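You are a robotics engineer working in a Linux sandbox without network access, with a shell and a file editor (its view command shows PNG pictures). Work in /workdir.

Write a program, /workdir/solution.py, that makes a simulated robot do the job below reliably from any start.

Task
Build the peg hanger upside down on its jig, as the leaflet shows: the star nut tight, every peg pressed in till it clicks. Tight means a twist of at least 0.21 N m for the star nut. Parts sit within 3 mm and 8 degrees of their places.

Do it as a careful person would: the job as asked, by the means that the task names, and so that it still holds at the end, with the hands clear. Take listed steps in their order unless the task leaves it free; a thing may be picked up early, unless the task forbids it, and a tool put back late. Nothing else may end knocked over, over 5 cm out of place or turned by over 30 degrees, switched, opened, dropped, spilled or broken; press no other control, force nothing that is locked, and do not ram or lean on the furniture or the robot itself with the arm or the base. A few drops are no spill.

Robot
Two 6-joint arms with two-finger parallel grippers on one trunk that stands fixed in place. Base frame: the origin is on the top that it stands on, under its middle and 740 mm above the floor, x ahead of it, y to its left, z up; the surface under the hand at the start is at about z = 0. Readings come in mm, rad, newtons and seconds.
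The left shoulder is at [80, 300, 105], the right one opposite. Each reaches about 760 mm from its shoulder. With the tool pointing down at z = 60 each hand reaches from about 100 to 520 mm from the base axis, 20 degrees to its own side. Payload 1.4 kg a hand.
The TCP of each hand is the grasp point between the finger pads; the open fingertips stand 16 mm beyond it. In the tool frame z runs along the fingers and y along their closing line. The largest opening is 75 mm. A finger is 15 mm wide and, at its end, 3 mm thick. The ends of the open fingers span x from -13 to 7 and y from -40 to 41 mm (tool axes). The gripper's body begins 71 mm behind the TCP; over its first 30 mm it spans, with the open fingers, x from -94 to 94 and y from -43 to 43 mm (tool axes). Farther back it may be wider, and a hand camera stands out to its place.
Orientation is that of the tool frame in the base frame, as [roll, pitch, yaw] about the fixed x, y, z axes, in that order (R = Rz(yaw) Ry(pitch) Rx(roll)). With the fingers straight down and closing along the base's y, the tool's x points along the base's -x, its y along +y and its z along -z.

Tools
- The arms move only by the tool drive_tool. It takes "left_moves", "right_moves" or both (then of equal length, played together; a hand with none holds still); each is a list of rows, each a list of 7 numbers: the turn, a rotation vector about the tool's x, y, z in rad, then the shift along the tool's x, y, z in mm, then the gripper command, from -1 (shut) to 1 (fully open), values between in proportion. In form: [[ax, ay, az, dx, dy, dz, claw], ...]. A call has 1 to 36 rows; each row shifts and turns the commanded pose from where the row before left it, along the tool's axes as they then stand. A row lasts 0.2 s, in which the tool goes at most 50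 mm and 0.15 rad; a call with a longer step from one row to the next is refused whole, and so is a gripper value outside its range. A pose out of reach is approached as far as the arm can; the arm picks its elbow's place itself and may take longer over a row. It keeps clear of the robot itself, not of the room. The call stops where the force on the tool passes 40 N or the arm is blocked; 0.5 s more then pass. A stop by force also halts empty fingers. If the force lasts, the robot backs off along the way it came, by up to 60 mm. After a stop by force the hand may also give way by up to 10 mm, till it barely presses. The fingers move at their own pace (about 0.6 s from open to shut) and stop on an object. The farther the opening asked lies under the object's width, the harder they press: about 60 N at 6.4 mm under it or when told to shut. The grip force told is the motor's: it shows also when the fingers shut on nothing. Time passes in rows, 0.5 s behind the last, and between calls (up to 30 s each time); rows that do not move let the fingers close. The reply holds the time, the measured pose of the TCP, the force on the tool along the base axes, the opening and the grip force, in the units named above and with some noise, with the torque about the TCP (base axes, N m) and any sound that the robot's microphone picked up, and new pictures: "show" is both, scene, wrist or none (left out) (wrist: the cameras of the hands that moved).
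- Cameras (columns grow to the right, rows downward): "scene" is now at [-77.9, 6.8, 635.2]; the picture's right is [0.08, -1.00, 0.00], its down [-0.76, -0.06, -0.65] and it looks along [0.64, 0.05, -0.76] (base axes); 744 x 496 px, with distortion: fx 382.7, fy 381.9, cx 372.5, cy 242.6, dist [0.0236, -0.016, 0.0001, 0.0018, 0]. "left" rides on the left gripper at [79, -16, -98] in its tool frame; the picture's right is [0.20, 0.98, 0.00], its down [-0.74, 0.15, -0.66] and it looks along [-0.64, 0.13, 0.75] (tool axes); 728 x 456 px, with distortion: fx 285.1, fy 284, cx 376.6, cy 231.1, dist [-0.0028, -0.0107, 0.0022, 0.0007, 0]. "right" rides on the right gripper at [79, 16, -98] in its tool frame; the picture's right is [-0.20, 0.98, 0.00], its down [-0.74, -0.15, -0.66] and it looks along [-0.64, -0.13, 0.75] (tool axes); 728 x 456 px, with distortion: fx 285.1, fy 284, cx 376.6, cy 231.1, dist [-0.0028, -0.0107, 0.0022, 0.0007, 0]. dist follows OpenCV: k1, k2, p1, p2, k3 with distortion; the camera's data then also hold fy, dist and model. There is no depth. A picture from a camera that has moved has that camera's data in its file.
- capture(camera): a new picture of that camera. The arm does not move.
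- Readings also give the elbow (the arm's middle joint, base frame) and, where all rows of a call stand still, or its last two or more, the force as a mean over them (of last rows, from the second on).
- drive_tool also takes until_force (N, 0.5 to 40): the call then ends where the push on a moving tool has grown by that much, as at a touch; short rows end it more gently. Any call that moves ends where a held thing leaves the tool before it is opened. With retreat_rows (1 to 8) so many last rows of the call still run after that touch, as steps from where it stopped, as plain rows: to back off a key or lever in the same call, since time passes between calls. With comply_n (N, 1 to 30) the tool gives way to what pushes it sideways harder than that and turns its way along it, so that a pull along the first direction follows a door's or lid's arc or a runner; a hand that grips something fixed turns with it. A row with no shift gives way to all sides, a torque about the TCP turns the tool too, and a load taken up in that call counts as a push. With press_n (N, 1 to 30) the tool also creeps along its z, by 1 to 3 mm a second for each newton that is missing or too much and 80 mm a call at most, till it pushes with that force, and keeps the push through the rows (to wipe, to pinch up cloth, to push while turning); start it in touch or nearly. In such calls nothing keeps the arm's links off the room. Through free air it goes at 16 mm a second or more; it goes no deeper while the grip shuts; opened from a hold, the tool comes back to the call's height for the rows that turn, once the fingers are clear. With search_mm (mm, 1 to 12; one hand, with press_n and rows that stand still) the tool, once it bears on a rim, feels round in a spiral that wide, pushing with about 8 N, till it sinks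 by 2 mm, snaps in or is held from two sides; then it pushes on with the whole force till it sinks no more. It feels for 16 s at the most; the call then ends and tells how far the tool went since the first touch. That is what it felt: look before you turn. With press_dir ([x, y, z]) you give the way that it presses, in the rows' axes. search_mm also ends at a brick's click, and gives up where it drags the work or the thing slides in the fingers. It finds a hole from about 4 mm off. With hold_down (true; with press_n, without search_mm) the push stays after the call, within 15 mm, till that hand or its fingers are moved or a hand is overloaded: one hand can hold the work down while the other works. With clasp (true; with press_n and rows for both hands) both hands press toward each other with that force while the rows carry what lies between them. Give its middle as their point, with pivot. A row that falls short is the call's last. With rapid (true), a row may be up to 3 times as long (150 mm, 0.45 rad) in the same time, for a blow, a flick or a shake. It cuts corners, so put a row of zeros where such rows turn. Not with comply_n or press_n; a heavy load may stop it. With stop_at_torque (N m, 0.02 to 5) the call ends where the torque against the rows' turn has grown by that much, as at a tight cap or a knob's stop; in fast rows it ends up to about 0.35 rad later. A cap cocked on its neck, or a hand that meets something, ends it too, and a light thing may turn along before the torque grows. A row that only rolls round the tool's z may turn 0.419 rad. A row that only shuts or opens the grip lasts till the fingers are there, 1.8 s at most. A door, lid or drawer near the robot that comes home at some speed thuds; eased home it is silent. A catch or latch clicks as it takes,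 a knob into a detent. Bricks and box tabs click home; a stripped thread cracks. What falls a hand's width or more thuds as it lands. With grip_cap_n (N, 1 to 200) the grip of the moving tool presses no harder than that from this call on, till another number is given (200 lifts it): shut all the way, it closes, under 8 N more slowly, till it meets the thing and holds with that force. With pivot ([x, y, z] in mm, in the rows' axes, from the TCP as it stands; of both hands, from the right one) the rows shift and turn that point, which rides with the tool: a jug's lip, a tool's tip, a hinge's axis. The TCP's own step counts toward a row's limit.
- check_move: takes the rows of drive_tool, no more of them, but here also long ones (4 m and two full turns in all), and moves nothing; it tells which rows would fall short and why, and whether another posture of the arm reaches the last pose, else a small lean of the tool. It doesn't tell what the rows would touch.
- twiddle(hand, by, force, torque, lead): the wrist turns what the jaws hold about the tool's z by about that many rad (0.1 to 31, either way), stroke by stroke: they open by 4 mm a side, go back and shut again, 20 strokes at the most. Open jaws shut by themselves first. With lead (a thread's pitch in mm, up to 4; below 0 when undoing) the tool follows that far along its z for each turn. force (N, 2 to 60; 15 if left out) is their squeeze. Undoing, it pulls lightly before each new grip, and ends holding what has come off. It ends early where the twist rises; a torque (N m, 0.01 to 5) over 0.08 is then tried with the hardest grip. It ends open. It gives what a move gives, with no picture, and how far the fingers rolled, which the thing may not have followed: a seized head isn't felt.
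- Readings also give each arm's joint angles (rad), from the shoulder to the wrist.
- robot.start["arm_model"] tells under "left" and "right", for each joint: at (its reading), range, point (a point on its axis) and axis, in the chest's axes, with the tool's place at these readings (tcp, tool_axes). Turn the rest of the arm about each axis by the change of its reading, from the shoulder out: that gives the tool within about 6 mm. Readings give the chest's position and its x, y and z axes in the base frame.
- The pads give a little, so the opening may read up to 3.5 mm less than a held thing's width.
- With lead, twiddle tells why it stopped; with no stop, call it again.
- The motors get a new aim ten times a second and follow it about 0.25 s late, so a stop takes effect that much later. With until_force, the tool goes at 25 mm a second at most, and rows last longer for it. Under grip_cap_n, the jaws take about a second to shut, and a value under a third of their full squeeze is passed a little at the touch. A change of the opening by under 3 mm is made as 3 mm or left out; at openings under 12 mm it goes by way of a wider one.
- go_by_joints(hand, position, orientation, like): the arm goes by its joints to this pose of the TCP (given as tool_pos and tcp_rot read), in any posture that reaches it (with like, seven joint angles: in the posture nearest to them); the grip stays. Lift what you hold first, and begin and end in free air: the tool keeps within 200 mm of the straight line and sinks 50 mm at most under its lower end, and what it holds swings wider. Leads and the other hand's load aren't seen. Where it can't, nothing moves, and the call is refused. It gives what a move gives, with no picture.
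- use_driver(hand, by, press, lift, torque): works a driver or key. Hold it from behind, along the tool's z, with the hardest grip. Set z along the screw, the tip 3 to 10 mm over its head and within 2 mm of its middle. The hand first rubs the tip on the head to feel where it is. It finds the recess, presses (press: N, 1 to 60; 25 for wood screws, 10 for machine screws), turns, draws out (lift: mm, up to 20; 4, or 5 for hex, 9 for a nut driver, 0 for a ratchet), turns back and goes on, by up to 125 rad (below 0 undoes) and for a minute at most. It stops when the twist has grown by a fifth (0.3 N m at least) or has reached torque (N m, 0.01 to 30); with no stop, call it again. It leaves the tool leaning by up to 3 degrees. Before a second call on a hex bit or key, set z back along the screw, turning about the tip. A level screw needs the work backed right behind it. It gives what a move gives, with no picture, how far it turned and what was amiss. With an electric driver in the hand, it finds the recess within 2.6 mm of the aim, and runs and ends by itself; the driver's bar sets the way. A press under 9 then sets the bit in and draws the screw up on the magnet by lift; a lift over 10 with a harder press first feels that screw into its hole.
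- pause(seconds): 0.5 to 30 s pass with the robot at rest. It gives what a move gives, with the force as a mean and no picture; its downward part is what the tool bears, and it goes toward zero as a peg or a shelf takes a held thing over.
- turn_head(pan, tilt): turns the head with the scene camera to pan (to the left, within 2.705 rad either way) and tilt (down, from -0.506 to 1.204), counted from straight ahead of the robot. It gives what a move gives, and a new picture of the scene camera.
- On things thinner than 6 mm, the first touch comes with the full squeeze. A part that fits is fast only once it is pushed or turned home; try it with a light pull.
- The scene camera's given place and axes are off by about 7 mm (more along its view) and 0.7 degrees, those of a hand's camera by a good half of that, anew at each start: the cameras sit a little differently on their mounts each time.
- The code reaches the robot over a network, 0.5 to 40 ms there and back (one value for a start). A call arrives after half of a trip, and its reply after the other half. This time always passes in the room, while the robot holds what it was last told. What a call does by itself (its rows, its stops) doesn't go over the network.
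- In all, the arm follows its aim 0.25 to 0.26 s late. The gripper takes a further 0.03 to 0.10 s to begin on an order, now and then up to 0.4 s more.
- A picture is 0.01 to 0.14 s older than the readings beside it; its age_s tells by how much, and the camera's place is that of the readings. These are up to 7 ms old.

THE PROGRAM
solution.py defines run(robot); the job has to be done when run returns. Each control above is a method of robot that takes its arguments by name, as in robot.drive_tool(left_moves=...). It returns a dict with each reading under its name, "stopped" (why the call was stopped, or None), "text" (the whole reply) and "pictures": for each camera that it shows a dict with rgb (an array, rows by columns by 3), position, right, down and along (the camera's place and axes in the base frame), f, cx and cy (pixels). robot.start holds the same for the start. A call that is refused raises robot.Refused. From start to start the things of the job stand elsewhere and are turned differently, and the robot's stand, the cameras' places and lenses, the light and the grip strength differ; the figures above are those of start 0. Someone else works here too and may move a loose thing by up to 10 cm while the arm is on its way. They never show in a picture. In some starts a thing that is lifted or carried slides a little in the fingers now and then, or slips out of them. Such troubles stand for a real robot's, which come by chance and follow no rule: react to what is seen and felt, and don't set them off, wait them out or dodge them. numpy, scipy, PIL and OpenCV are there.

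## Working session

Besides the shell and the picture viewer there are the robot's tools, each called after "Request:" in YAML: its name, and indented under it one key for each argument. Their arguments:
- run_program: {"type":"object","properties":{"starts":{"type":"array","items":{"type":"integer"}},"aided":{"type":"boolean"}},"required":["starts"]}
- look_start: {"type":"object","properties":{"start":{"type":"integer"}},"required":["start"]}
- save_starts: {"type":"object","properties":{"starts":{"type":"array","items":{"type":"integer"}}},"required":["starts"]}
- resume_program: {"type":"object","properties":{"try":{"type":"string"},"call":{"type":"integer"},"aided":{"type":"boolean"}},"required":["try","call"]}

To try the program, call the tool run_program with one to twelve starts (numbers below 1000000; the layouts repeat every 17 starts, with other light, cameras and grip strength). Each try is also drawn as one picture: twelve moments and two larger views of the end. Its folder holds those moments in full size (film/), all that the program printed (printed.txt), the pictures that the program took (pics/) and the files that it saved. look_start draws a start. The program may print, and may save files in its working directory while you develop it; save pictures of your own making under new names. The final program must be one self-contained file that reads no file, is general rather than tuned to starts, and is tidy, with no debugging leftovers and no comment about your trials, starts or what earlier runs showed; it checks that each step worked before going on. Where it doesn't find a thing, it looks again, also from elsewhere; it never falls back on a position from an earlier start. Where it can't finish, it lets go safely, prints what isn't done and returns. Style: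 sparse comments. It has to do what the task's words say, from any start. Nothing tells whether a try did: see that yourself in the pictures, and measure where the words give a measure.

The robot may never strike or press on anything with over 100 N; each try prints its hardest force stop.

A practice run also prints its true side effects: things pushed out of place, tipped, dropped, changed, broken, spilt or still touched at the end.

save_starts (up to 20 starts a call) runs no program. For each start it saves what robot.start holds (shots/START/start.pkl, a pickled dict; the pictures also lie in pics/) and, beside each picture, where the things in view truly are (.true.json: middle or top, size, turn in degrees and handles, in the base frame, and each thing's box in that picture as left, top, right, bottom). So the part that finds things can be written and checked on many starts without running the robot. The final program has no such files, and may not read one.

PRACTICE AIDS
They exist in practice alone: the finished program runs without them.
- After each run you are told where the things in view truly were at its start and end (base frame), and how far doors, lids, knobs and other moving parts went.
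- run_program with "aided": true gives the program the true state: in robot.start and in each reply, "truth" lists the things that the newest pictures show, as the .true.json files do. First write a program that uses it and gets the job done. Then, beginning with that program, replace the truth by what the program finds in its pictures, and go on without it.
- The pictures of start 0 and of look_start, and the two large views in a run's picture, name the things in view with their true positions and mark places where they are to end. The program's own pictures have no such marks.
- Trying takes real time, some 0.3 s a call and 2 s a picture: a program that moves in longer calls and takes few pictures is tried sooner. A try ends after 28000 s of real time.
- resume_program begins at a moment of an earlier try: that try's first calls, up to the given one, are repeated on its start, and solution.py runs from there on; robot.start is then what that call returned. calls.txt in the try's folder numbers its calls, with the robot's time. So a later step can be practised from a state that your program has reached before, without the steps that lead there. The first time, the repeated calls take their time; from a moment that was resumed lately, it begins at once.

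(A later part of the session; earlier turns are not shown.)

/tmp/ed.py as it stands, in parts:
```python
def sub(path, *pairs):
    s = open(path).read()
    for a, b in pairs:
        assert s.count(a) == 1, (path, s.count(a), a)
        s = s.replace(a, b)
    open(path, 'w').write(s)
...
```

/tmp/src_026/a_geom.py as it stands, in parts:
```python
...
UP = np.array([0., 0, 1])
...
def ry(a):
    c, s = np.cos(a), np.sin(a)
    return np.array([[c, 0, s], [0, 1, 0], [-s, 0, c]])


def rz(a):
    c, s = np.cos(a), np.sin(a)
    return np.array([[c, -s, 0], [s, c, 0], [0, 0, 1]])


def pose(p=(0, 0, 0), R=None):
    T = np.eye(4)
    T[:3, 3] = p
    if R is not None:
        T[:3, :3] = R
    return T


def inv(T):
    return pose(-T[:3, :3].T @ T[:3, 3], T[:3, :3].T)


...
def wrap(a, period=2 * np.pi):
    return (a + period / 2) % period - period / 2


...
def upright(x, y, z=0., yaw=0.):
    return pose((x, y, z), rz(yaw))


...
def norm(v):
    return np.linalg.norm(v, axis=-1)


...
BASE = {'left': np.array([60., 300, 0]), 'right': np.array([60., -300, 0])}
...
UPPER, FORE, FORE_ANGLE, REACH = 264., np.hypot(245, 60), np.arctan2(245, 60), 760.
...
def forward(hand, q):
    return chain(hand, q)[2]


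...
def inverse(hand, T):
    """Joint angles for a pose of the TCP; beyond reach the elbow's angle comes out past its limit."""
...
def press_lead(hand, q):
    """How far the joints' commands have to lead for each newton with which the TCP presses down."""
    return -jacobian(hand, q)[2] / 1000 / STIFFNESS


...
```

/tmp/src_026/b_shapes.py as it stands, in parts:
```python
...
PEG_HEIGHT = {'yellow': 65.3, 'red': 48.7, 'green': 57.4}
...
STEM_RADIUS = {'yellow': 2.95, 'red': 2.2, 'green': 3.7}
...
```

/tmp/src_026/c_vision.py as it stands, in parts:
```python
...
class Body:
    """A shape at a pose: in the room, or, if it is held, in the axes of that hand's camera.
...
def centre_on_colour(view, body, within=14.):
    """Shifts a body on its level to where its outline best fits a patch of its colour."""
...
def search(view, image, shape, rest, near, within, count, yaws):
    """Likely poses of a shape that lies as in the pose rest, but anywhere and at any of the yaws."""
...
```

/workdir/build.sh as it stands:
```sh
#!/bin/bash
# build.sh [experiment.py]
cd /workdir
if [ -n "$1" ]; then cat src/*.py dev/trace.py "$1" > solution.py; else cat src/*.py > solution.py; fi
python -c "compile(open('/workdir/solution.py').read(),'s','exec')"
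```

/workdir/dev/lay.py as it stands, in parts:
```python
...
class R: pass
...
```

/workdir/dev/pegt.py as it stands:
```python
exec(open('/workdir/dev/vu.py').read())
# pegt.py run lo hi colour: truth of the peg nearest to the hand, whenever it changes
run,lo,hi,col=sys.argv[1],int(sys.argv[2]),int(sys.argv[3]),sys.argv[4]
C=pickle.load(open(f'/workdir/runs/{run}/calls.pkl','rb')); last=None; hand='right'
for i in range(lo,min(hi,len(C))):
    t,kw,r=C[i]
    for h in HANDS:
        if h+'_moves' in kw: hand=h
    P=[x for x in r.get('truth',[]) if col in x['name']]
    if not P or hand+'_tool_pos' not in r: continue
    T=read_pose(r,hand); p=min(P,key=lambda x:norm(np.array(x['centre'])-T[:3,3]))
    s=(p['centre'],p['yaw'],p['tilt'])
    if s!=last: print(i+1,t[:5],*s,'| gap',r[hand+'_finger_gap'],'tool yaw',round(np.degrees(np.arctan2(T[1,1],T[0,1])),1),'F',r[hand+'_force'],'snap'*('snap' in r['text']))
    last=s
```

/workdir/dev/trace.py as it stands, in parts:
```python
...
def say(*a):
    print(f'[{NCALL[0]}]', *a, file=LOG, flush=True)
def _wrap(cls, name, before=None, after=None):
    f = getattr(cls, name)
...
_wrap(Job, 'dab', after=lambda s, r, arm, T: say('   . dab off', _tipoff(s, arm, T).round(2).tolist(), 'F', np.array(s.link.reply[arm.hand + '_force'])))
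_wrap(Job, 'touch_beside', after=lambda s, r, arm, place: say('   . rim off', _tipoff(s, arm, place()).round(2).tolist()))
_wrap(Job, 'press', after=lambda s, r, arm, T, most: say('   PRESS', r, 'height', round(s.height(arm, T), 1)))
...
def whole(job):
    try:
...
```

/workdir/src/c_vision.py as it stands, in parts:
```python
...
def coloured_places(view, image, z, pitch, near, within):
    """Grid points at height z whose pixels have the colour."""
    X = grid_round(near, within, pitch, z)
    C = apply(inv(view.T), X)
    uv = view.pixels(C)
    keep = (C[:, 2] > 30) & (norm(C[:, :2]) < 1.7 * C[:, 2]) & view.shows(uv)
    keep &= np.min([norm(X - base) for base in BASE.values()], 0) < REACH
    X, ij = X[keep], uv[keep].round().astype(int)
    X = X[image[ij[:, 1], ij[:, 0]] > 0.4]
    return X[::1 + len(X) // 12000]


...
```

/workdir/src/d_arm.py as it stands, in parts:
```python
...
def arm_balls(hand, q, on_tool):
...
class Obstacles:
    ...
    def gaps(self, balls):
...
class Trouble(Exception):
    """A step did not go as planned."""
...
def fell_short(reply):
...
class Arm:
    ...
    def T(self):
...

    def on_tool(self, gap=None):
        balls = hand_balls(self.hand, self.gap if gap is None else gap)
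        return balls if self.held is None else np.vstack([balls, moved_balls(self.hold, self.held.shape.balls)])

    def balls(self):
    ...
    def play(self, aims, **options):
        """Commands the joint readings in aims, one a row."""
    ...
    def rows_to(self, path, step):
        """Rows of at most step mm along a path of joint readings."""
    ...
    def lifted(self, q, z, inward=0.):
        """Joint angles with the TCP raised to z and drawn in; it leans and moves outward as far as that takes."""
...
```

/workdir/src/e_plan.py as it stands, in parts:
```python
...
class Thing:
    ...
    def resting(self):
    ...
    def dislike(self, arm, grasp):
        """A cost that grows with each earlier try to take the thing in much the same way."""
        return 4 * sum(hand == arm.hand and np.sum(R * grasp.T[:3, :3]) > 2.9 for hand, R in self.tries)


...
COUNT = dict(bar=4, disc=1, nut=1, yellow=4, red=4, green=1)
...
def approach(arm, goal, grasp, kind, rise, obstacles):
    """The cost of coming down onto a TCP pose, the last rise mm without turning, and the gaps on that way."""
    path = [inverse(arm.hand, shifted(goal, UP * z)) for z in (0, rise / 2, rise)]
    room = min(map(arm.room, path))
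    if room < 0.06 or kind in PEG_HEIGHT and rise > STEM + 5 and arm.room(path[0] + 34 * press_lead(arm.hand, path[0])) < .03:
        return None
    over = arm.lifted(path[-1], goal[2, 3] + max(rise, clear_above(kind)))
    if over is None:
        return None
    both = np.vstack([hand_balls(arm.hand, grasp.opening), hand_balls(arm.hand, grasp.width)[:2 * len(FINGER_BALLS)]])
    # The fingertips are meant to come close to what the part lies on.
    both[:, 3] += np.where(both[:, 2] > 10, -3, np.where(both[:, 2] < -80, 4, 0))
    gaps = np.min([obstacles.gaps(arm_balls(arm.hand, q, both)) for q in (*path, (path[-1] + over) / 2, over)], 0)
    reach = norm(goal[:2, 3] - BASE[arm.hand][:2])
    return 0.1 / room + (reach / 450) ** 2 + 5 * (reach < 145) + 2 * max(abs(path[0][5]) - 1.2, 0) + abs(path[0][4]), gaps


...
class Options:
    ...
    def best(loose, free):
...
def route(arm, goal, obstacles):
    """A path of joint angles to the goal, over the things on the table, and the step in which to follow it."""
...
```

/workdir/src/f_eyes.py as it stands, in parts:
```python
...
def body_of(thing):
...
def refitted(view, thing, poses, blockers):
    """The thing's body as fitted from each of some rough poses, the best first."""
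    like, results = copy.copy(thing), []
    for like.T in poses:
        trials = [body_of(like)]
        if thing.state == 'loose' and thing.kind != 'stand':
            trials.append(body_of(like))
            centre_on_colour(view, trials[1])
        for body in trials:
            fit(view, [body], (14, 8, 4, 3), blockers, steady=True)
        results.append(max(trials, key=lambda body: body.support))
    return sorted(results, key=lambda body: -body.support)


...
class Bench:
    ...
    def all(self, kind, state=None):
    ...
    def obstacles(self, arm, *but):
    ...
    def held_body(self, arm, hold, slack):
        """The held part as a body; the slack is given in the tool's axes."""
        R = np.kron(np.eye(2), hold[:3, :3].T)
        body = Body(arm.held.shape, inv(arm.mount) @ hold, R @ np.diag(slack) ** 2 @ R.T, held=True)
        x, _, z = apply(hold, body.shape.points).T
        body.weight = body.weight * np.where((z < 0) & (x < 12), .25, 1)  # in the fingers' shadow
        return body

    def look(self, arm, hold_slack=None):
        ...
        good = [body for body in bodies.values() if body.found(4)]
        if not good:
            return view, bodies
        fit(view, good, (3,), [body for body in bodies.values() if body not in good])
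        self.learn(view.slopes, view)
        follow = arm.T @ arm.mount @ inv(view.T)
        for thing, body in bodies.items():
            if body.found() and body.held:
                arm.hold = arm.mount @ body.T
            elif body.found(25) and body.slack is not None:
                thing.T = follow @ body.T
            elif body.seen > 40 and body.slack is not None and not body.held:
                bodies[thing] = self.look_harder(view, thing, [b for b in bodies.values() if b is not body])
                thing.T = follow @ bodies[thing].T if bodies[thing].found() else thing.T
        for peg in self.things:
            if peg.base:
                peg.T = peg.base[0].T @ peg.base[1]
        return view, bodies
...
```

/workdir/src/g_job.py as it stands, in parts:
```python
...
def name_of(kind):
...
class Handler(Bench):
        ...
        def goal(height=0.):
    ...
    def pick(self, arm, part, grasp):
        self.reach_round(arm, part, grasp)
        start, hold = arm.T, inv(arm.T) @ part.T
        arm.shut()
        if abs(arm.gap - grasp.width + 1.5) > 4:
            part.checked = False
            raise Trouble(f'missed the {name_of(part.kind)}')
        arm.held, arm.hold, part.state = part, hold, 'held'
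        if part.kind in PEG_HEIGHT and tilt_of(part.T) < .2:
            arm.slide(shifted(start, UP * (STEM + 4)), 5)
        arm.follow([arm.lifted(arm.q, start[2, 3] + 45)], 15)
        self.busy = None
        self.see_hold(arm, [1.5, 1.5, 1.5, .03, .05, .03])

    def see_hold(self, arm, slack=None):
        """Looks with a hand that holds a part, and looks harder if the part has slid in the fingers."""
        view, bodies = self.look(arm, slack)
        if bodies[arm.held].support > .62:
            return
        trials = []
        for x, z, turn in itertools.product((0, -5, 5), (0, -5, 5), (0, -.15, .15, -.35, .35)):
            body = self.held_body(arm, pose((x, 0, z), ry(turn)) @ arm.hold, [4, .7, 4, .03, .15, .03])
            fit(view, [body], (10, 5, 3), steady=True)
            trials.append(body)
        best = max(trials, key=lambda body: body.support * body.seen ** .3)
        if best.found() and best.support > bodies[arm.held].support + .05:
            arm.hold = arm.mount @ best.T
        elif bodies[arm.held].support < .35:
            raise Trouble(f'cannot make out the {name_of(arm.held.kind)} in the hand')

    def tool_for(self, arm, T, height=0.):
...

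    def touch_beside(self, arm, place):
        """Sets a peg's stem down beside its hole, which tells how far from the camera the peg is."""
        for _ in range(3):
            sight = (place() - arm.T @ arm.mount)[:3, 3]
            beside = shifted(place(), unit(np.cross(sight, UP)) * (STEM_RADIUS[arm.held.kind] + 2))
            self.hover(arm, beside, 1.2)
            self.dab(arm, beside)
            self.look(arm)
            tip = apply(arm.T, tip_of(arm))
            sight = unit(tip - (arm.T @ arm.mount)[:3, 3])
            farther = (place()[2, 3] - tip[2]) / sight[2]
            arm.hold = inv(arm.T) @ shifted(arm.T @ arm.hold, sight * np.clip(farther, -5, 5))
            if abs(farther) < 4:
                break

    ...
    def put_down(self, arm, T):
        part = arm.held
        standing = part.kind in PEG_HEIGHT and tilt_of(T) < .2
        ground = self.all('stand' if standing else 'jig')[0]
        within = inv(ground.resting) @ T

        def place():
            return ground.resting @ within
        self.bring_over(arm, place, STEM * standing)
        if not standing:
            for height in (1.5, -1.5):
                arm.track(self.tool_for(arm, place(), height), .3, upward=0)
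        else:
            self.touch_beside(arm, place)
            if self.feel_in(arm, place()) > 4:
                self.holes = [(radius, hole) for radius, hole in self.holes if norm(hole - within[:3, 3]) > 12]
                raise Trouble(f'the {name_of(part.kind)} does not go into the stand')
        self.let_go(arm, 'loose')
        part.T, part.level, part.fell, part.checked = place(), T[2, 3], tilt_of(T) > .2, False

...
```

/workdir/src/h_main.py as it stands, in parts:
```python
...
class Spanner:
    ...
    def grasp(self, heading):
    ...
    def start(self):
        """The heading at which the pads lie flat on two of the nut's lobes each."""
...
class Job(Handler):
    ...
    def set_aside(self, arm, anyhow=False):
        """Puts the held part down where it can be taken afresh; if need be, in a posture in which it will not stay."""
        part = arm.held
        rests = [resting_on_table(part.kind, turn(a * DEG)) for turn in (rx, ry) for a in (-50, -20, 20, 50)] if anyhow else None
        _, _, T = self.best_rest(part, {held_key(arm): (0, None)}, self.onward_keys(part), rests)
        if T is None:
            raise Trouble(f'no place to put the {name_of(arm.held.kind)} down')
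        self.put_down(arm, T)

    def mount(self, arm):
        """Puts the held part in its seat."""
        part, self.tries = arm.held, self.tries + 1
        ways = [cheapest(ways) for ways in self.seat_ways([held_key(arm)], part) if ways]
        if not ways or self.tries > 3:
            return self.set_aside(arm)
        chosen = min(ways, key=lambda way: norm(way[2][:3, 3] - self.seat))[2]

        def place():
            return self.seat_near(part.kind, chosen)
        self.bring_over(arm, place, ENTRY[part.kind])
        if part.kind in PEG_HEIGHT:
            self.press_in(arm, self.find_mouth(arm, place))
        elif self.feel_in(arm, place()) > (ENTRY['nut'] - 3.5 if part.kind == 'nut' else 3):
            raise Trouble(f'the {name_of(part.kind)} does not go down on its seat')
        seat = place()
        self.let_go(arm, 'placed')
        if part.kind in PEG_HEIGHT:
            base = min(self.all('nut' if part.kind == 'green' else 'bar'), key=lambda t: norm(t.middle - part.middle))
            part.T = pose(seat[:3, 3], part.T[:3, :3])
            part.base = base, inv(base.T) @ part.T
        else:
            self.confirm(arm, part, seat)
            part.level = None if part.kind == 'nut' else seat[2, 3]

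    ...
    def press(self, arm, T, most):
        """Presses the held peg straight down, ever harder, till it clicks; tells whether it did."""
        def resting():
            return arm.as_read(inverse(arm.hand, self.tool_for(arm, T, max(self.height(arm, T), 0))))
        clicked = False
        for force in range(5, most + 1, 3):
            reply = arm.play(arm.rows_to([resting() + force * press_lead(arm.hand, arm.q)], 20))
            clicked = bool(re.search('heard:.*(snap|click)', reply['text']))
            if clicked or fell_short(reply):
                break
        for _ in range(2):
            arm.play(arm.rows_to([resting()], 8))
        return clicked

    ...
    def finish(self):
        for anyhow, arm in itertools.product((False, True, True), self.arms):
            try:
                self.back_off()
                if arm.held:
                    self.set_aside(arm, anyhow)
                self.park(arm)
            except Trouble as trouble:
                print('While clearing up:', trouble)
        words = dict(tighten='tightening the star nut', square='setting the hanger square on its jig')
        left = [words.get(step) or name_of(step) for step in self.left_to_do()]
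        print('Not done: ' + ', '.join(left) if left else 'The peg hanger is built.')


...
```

```bash
cd /workdir && cp -r src /tmp/src_027 && cat > /tmp/e3.py <<'EOF'
import sys; sys.path.insert(0,'/tmp')
from ed import *
sub('src/c_vision.py', ("    keep &= np.min([norm(X - base) for base in BASE.values()], 0) < REACH\n",
 "    keep &= (np.min([norm(X - base) for base in BASE.values()], 0) < REACH) & (X[:, 0] > 0) & (norm(X[:, :2]) > 80)\n"))
sub('src/d_arm.py', ("""    def on_tool(self, gap=None):""", """    def holds_at(self, T):
        \"\"\"Notes where the held part lies in the tool's axes. The pads lie flat on two faces of a peg.\"\"\"
        turn = wrap(np.arctan2(T[1, 1], T[1, 0]), np.pi / 2) if self.held.kind in PEG_HEIGHT else 0
        self.hold = T @ upright(0, 0, 0, turn)

    def on_tool(self, gap=None):"""))
sub('src/e_plan.py',
 ("return 4 * sum(hand == arm.hand and np.sum(R * grasp.T[:3, :3]) > 2.9 for hand, R in self.tries)", "return 5 * sum(hand == arm.hand and np.sum(R * grasp.T[:3, :3]) > 2.9 for hand, R in self.tries) ** 2"),
 ("""    gaps = np.min([obstacles.gaps(arm_balls(arm.hand, q, both)) for q in (*path, (path[-1] + over) / 2, over)], 0)
    reach = norm(goal[:2, 3] - BASE[arm.hand][:2])
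    return 0.1 / room + (reach / 450) ** 2 + 5 * (reach < 145) + 2 * max(abs(path[0][5]) - 1.2, 0) + abs(path[0][4]), gaps
""", """    balls = np.vstack([arm_balls(arm.hand, q, both) for q in (*path, (path[-1] + over) / 2, over)])
    cramped = np.min(norm(balls[:, :3] - BASE[arm.hand] - 50 * UP) - balls[:, 3]) < 105
    reach = norm(goal[:2, 3] - BASE[arm.hand][:2])
    cost = (.15 / room) ** 2 + (reach / 450) ** 2 + 15 * cramped + 2 * max(abs(path[0][5]) - 1.2, 0) + abs(path[0][4])
    return cost, obstacles.gaps(balls)
"""))
sub('src/f_eyes.py',
 ("""        trials = [body_of(like)]
        if thing.state == 'loose' and thing.kind != 'stand':
            trials.append(body_of(like))
            centre_on_colour(view, trials[1])
""", """        trials = [body_of(like)]
        if thing.state == 'loose' and thing.kind != 'stand':
            trials.append(body_of(like))
            centre_on_colour(view, trials[1])
        if thing.state == 'loose' and thing.kind == 'bar':
            trials += [Body(thing.shape, trials[0].T @ upright(x, 0), trials[0].slack) for x in (-12, 12)]
"""),
 ("""        R = np.kron(np.eye(2), hold[:3, :3].T)
        body = Body(arm.held.shape, inv(arm.mount) @ hold, R @ np.diag(slack) ** 2 @ R.T, held=True)
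""", """        R = np.kron(np.eye(2), hold[:3, :3].T)
        R[5] *= .2 if arm.held.kind in PEG_HEIGHT else 1
        body = Body(arm.held.shape, inv(arm.mount) @ hold, R @ np.diag(slack) ** 2 @ R.T, held=True)
"""),
 ("                arm.hold = arm.mount @ body.T\n", "                arm.holds_at(arm.mount @ body.T)\n"))
G='src/g_job.py'
sub(G, ("        arm.held, arm.hold, part.state = part, hold, 'held'\n", "        arm.held, part.state = part, 'held'\n        arm.holds_at(hold)\n"),
 ("            arm.hold = arm.mount @ best.T\n", "            arm.holds_at(arm.mount @ best.T)\n"),
 ("""        trials = []
        for x, z, turn in itertools.product((0, -5, 5), (0, -5, 5), (0, -.15, .15, -.35, .35)):
            body = self.held_body(arm, pose((x, 0, z), ry(turn)) @ arm.hold, [4, .7, 4, .03, .15, .03])
""", """        trials, holds = [], [arm.hold] + [arm.hold @ pose(arm.held.shape.middle * [2, 2, 0], rz(np.pi))] * (arm.held.kind == 'bar')
        for hold, x, z, turn in itertools.product(holds, (0, -5, 5), (0, -5, 5), (0, -.15, .15, -.35, .35)):
            body = self.held_body(arm, pose((x, 0, z), ry(turn)) @ hold, [4, .7, 4, .03, .15, .03])
"""),
 ("    def touch_beside(self, arm, place):", "    def touch_beside(self, arm, place, aside):"),
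 ("(STEM_RADIUS[arm.held.kind] + 2))", "(STEM_RADIUS[arm.held.kind] + aside))"),
 ("            self.touch_beside(arm, place)\n", "            self.touch_beside(arm, place, 7)\n"))
H='src/h_main.py'
sub(H, ("        self.touch_beside(arm, place)\n", "        self.touch_beside(arm, place, 2)\n"),
 ("""        if T is None:
            raise Trouble(f'no place to put the {name_of(arm.held.kind)} down')
""", """        if T is None and not anyhow:
            return self.set_aside(arm, True)
        if T is None:
            raise Trouble(f'no place to put the {name_of(part.kind)} down')
"""),
 ("""        clicked = False
        for force in range(5, most + 1, 3):
            reply = arm.play(arm.rows_to([resting() + force * press_lead(arm.hand, arm.q)], 20))
            clicked = bool(re.search('heard:.*(snap|click)', reply['text']))
            if clicked or fell_short(reply):
                break
""", """
        def push(force):
            return arm.play(arm.rows_to([resting() + force * press_lead(arm.hand, arm.q)], 20))
        clicked = False
        for force in range(5, most + 1, 3):
            reply = push(force)
            clicked = bool(re.search('heard:.*(snap|click)', reply['text']))
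            if clicked:
                push(force + 2)
            if clicked or fell_short(reply):
                break
"""),
 ("""        for anyhow, arm in itertools.product((False, True, True), self.arms):""", """        for arm in self.arms * 3:"""),
 ("                    self.set_aside(arm, anyhow)\n", "                    self.set_aside(arm)\n"))
sub('dev/trace.py', ("after=lambda s, r, arm, place: say('   . rim off'", "after=lambda s, r, arm, place, aside: say('   . rim off'"))
EOF
python /tmp/e3.py && ./build.sh dev/full.py && python dev/lint.py | tail -4; (python dev/mock.py 4 15 0 8 5 2 1 7 9 & python dev/mock.py 16 3 6 11 10 12 13 14; wait) 2>&1 | grep -v "is built" | cut -c1-260
```

```text
unused globals {'peg_shape', 'grasps_of', 'finger_shape', 'run'}
unused attrs set()
unknown attrs set()
long lines [] lines 2366
4 0 bL20 bL15 bL10 bL15 dL20 nR25 [L25 120] yL35 yL25 yR15 yR35 rL30 rL30 rR15 rR-10 PUT[ 284. -290.   15.]t0 rR25 gR25 askew 0.00 calls 587 rows 2434 looks 122 cpu 27
16 0 bL-20 bL15 bL45 DRAGTrue[-39. -22.] bL45 PUT[112. -45.   0.]t0 bL0 DRAGTrue[-39.  22.] dL45 nL20 [L25 120] yL20 yL15 yR50 yL20 rL25 rL20 rL20 rL30 gL25 askew 0.01 calls 587 rows 2502 looks 124 cpu 33
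15 0 bL15 bL40 bL15 DRAGTrue[39. 22.] bL-10 dL45 nR25 [L20 120] yL20 yL15 yR50 yR20 rR20 rL25 rL15 rR20 gL25 askew 0.01 calls 559 rows 2379 looks 115 cpu 30
3 0 bR10 bR10 bR30 DRAGTrue[ 0. 45.] bR0 dR15 nR15 [R10 120] yR20 yR20 yR15 yR20 rR15 rR20 rR20 rR15 gR25 askew -0.01 calls 551 rows 2247 looks 116 cpu 25
0 0 bL15 bL15 bL10 bL15 dL20 nR25 [L25 120] yL25 yL35 yR20 yR15 rR20 rR25 rL35 rR15 gR25 askew 0.01 calls 547 rows 2300 looks 112 cpu 22
6 0 bL15 bL15 bL10 bL-15 PUT[241. 323.   0.]t0 bL10 dL20 nR25 [L25 120] yR35 yR30 yR15 yR20 rL30 rR15 rR20 rR25 gR25 askew -0.01 calls 569 rows 2375 looks 119 cpu 26
8 0 bL15 bL15 bL5 bL10 dL20 nR30 [L25 120] yR35 yL40 yR25 yR15 rR25 rR15 rR20 rL50 PUT[ 194. -225.   15.]t0 rL30 gR25 askew 0.01 calls 594 rows 2551 looks 123 cpu 28
11 0 bL30 bL15 bL15 bL-15 PUT[259. 379.   0.]t0 bL5 dL20 nR25 [L25 120] yL35 yR20 yR25 yR15 rR20 rR25 rR15 rL50 PUT[ 188. -249.   15.]t0 rL30 gR30 askew -0.00 calls 608 rows 2569 looks 128 cpu 28
5 0 bL40 bR15 bL15 bL25 dL25 nR15 [R25 120] yR20 yR20 yR10 yR20 rR5 rR30 rR15 rR20 gR25 askew 0.01 calls 545 rows 2301 looks 112 cpu 23
10 0 bL10 bL15 bL10 bL15 dL20 nR25 [L25 120] yR25 yR20 yR15 yR35 rL30 rR25 rR10 rR20 gR25 askew 0.00 calls 545 rows 2281 looks 112 cpu 23
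2 0 bL15 bL-10 bL5 bL10 dL15 nR35 [L15 120] yL20 yL15 yL15 yR30 rL15 rR45 rL20 rL20 gL25 askew 0.00 calls 553 rows 2367 looks 114 cpu 23
12 0 bL45 bR15 bL15 bL25 dL25 nR20 [R25 120] yR15 yR20 yR25 yR20 rR10 rR30 rR20 rR20 gR20 askew -0.01 calls 547 rows 2296 looks 113 cpu 24
1 0 bL15 bL15 bL10 bL15 dL20 nR25 [L25 120] yR15 yL30 yR25 yR20 rL20 rR15 rR20 rR25 gR25 askew -0.01 calls 551 rows 2345 looks 113 cpu 22
13 0 bL15 bL15 bL10 bL10 dL20 nR25 [L25 120] yR25 yR20 yR35 yR20 rL40 rR15 rR20 rR25 gR25 askew -0.02 calls 548 rows 2315 looks 113 cpu 22
7 0 bL40 bR15 bL15 bL25 dL25 nR15 [R25 120] yR15 yR20 yR25 yR20 rR10 rR30 rR20 rR20 gR20 askew 0.01 calls 549 rows 2256 looks 114 cpu 23
14 0 bL30 bL10 bL10 bL15 dL20 nR30 [L25 120] yL20 yL15 yR20 yR35 rL10 rR20 rL20 rR15 gR30 askew 0.01 calls 549 rows 2274 looks 112 cpu 24
9 0 bL10 bL10 bL5 bL5 dL15 nL20 [L15 120] yL15 yL20 yL15 yR30 rL20 rL15 rL20 rR45 gL25 askew -0.00 calls 550 rows 2314 looks 113 cpu 22
```

```bash
cd /workdir && grep -l "left the tool" runs/*/*.txt 2>/dev/null | head; grep -h "left the tool\|slipped" runs/*/trace.txt runs/*/printed.txt runs/*/calls.txt 2>/dev/null | cut -c1-200 | head; grep -H "hold moved" runs/02[37]_start*/trace.txt | python -c "
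import sys,re
import numpy as np
for l in sys.stdin:
    a=np.array([float(x) for x in re.findall(r'-?\d+\.\d',l.split('axes)')[1])[:6]])
    if np.linalg.norm(a[:3])>2.6 or np.linalg.norm(a[3:])>4: print(l[5:100].replace('/trace.txt','').replace('hold moved (tool axes)',''))"
```

```text
runs/007_start0/trace.txt
[32]     drive_tool stopped in row 4 (left hand): the held thing left the tool; the commanded pose is now the measured one ['stopped in row 4 (left hand): the held thing left the tool; the commanded p
023_start20:[587]        [-0.7 -0.0  0.0] [-1.2 -1.7  4.6] part
023_start28:[504]        [ 0.3 -0.7  0.7] [-0.0 -1.5  4.0] part
027_start53:[155]        [ 2.3 -1.0 -2.8] [0.5 0.1 0.3] part at
027_start53:[593]        [ 2.9 -0.0 -1.0] [-0.4  1.9 -0.6] part
027_start53:[695]        [ 2.7  0.1 -0.1] [-0.9 -1.3 -0.8] part
027_start54:[46]        [-4.3 -3.0  0.9] [ 5.9 -6.7  2.0] part 
027_start54:[109]        [ 2.6 -0.1 -0.7] [-0.2  0.3  0.2] part
027_start54:[618]        [ 2.5 -0.2 -0.9] [ 0.0 -0.8  0.4] part
027_start56:[130]        [ 0.7  0.0 -2.6] [-0.3  0.4 -0.2] part
027_start62:[821]        [-2.3 -1.3  1.4] [ 1.4 -1.9 -3.0] part
027_start63:[89]        [ 0.3  2.0 -3.2] [0.1 0.3 0.5] part at 
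027_start63:[627]        [-1.4 -0.3 -1.1] [-2.3 -2.3  4.5] part
027_start64:[592]        [-0.4 -0.8  0.5] [ 0.9 -1.6  3.7] part
027_start64:[782]        [3.6 0.2 0.1] [ 0.3  0.6 -0.0] part at
027_start67:[183]        [-1.4  1.4  0.5] [-1.2 -7.6 -1.4] part
027_start67:[324]        [ 3.1  0.1 -1.5] [ 0.1  0.5 -0.0] part
027_start67:[381]        [0.4 0.7 3.5] [-0.3  3.5  0.1] part at
027_start67:[1632]        [-0.1  0.6 -0.4] [ 1.3 -3.4 -1.9] par
```

```bash
cd /workdir && grep -B8 -A3 "left the tool" runs/007_start0/trace.txt | cut -c1-170; python dev/pegt.py 027_start54 28 60 arm | cut -c1-110 | head -24
```

```text
[14] look#0 l cam [ 1.6 -1.7 -1.6 -0.1 -0.5 -0.4] ba:0.85/285 ba:0.85/207 di:0.81/127 ba:0.83/235
[17] look#1 l cam [-0.1  0.7 -0.1 -0.2 -0.2 -0.2] hu:0.75/224 ji:0.73/159 ba:0.86/180 ba:0.86/148 ba:0.86/159 di:0.80/18 ba:0.82/100
[17] PICK left bar [399.7 397.8  -0.0] lean 10 at [38.0 -0.0 18.5] heading 180 real 24
[20] look#2 l cam [-0.7  0.0 -0.2  0.1 -0.1 -0.2] ba:0.85/150 ba:0.85/196 ba:0.87/60 di:0.82/131 ba:0.85/122
[22] look#3 l cam [-0.3  0.0 -0.1  0.0 -0.1 -0.1] ba:0.78/176 ba:0.86/237 ba:0.87/65 di:0.84/132 ba:0.86/167
[24]    settle True miss [-0.3 -0.2 -0.4] lag [-0.3  7.7 -5.3 -2.9 -1.8  2.0]
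[30]    settle False miss [0.6 0.0 1.1] lag [ 0.0  7.1 -3.8  5.6  0.1  2.2]
[31]    shut 15.1 59.8
[32]     drive_tool stopped in row 4 (left hand): the held thing left the tool; the commanded pose is now the measured one ['stopped in row 4 (left hand): the held thing 
[32] TROUBLE the left arm was stopped on its way
[32] PICK left bar [288.4 292.9  -0.1] lean 15 at [33.5  0.0 18.8] heading 0 real 36
[35] look#4 l cam [-1.1  0.2 -0.3  0.2 -0.1 -0.5] ji:0.75/39 ba:0.84/94 ba:0.75/83 di:0.79/100 ba:0.87/186 ba*:0.05/241
29 drive [334.0, 24.0, 9.0] -1.0 0 | gap 74.9 tool yaw 45.9 F [0.6, -0.5, 1.4] 
32 drive [308.0, 180.0, 9.0] 0.0 0 | gap 74.9 tool yaw 64.6 F [3.1, -1.0, -0.2] 
35 drive [319.0, -109.0, 9.0] 2.0 0 | gap 32.8 tool yaw 63.0 F [0.6, -0.6, 0.0] 
36 drive [334.0, 79.0, 9.0] 178.0 0 | gap 32.8 tool yaw 85.2 F [-2.3, -3.2, -1.4] 
44 drive [334.0, 78.0, 9.0] 177.0 1 | gap 15.2 tool yaw 85.4 F [1.8, 3.2, 0.2] 
45 drive [338.0, 78.0, 36.0] 178.0 22 | gap 15.2 tool yaw 85.6 F [-7.9, -8.5, -4.0] 
47 drive [261.0, -183.0, 145.0] 135.0 4 | gap 14.8 tool yaw 42.8 F [2.6, 0.5, 0.7] 
49 drive [257.0, -188.0, 126.0] 135.0 1 | gap 14.8 tool yaw 42.3 F [4.7, 2.1, 2.7] 
50 drive [257.0, -187.0, 122.0] 135.0 1 | gap 14.8 tool yaw 42.4 F [0.1, -0.4, 1.6] 
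51 drive [258.0, -187.0, 121.0] 135.0 1 | gap 14.8 tool yaw 42.4 F [0.1, -0.8, 1.0] 
52 drive [257.0, -187.0, 118.0] 135.0 1 | gap 14.8 tool yaw 42.1 F [1.6, 0.9, 2.2] 
54 drive [258.0, -187.0, 114.0] 134.0 1 | gap 14.8 tool yaw 41.8 F [1.3, -0.6, 1.4] 
55 drive [258.0, -186.0, 114.0] 134.0 0 | gap 14.8 tool yaw 41.8 F [1.0, 0.3, 0.2] 
56 drive [258.0, -186.0, 115.0] 135.0 0 | gap 14.8 tool yaw 41.7 F [1.9, 0.2, 0.5] 
57 drive [257.0, -186.0, 112.0] 135.0 0 | gap 14.8 tool yaw 41.8 F [1.8, -0.2, -0.1] 
58 drive [257.0, -186.0, 110.0] 135.0 0 | gap 14.8 tool yaw 41.8 F [1.5, 0.1, 0.7] 
59 drive [258.0, -186.0, 108.0] 135.0 0 | gap 14.8 tool yaw 41.8 F [1.3, -0.5, 0.5] 
60 drive [257.0, -186.0, 106.0] 135.0 1 | gap 14.8 tool yaw 42.0 F [1.4, -1.1, -0.1] 
```

```bash
cd /workdir && cat > dev/drop.py <<'EOF'
START = int((re.findall(r'start(\d+)', os.getcwd()) or [0])[-1])
_dice = np.random.default_rng(START)
PEGS_ONLY = START % 2 == 0
DROPS = {k: (int(_dice.integers(COUNT[k])), float(_dice.choice([0, .35, .7, 1]))) for k in (('yellow', 'red', 'green') if PEGS_ONLY else ('bar', 'disc', 'nut'))}
def _drop(job, arm, place, entry):
    kind = arm.held.kind
    if kind in DROPS and len(job.all(kind, 'placed')) == DROPS[kind][0]:
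        f = DROPS.pop(kind)[1]
        near = inverse(arm.hand, job.tool_for(arm, place(), entry + 9))
        path, step = route(arm, arm.lifted(near, forward(arm.hand, near)[2, 3] + 25), job.obstacles(arm))
        aims = arm.rows_to(map(arm.as_read, path), step); k = int(f * len(aims))
        rows = ([arm.aim] + aims)[:k + 1]
        if rows[:-2]: arm.play(rows[:-2])
        held, arm.held, arm.claw = arm.held, None, (arm.gap + 10) / 37.5 - 1
        arm.play(rows[-2:]); arm.claw = -1.; arm.play([arm.aim] * 3); arm.held = held
        say('DROPPED', kind, f, arm.T[:3, 3]); print('dropped', kind, f, arm.T[:3, 3].round())
        arm.play([arm.aim])
_wrap(Job, 'bring_over', before=_drop)
_left = Job.left_to_do
if not PEGS_ONLY: Job.left_to_do = lambda s: [x for x in _left(s) if x in ('bar', 'disc', 'nut')]
def experiment(robot):
    print(os.getcwd()[-14:], DROPS)
    whole(Job(robot))
EOF
./build.sh dev/drop.py
```

```text
(no output)
```

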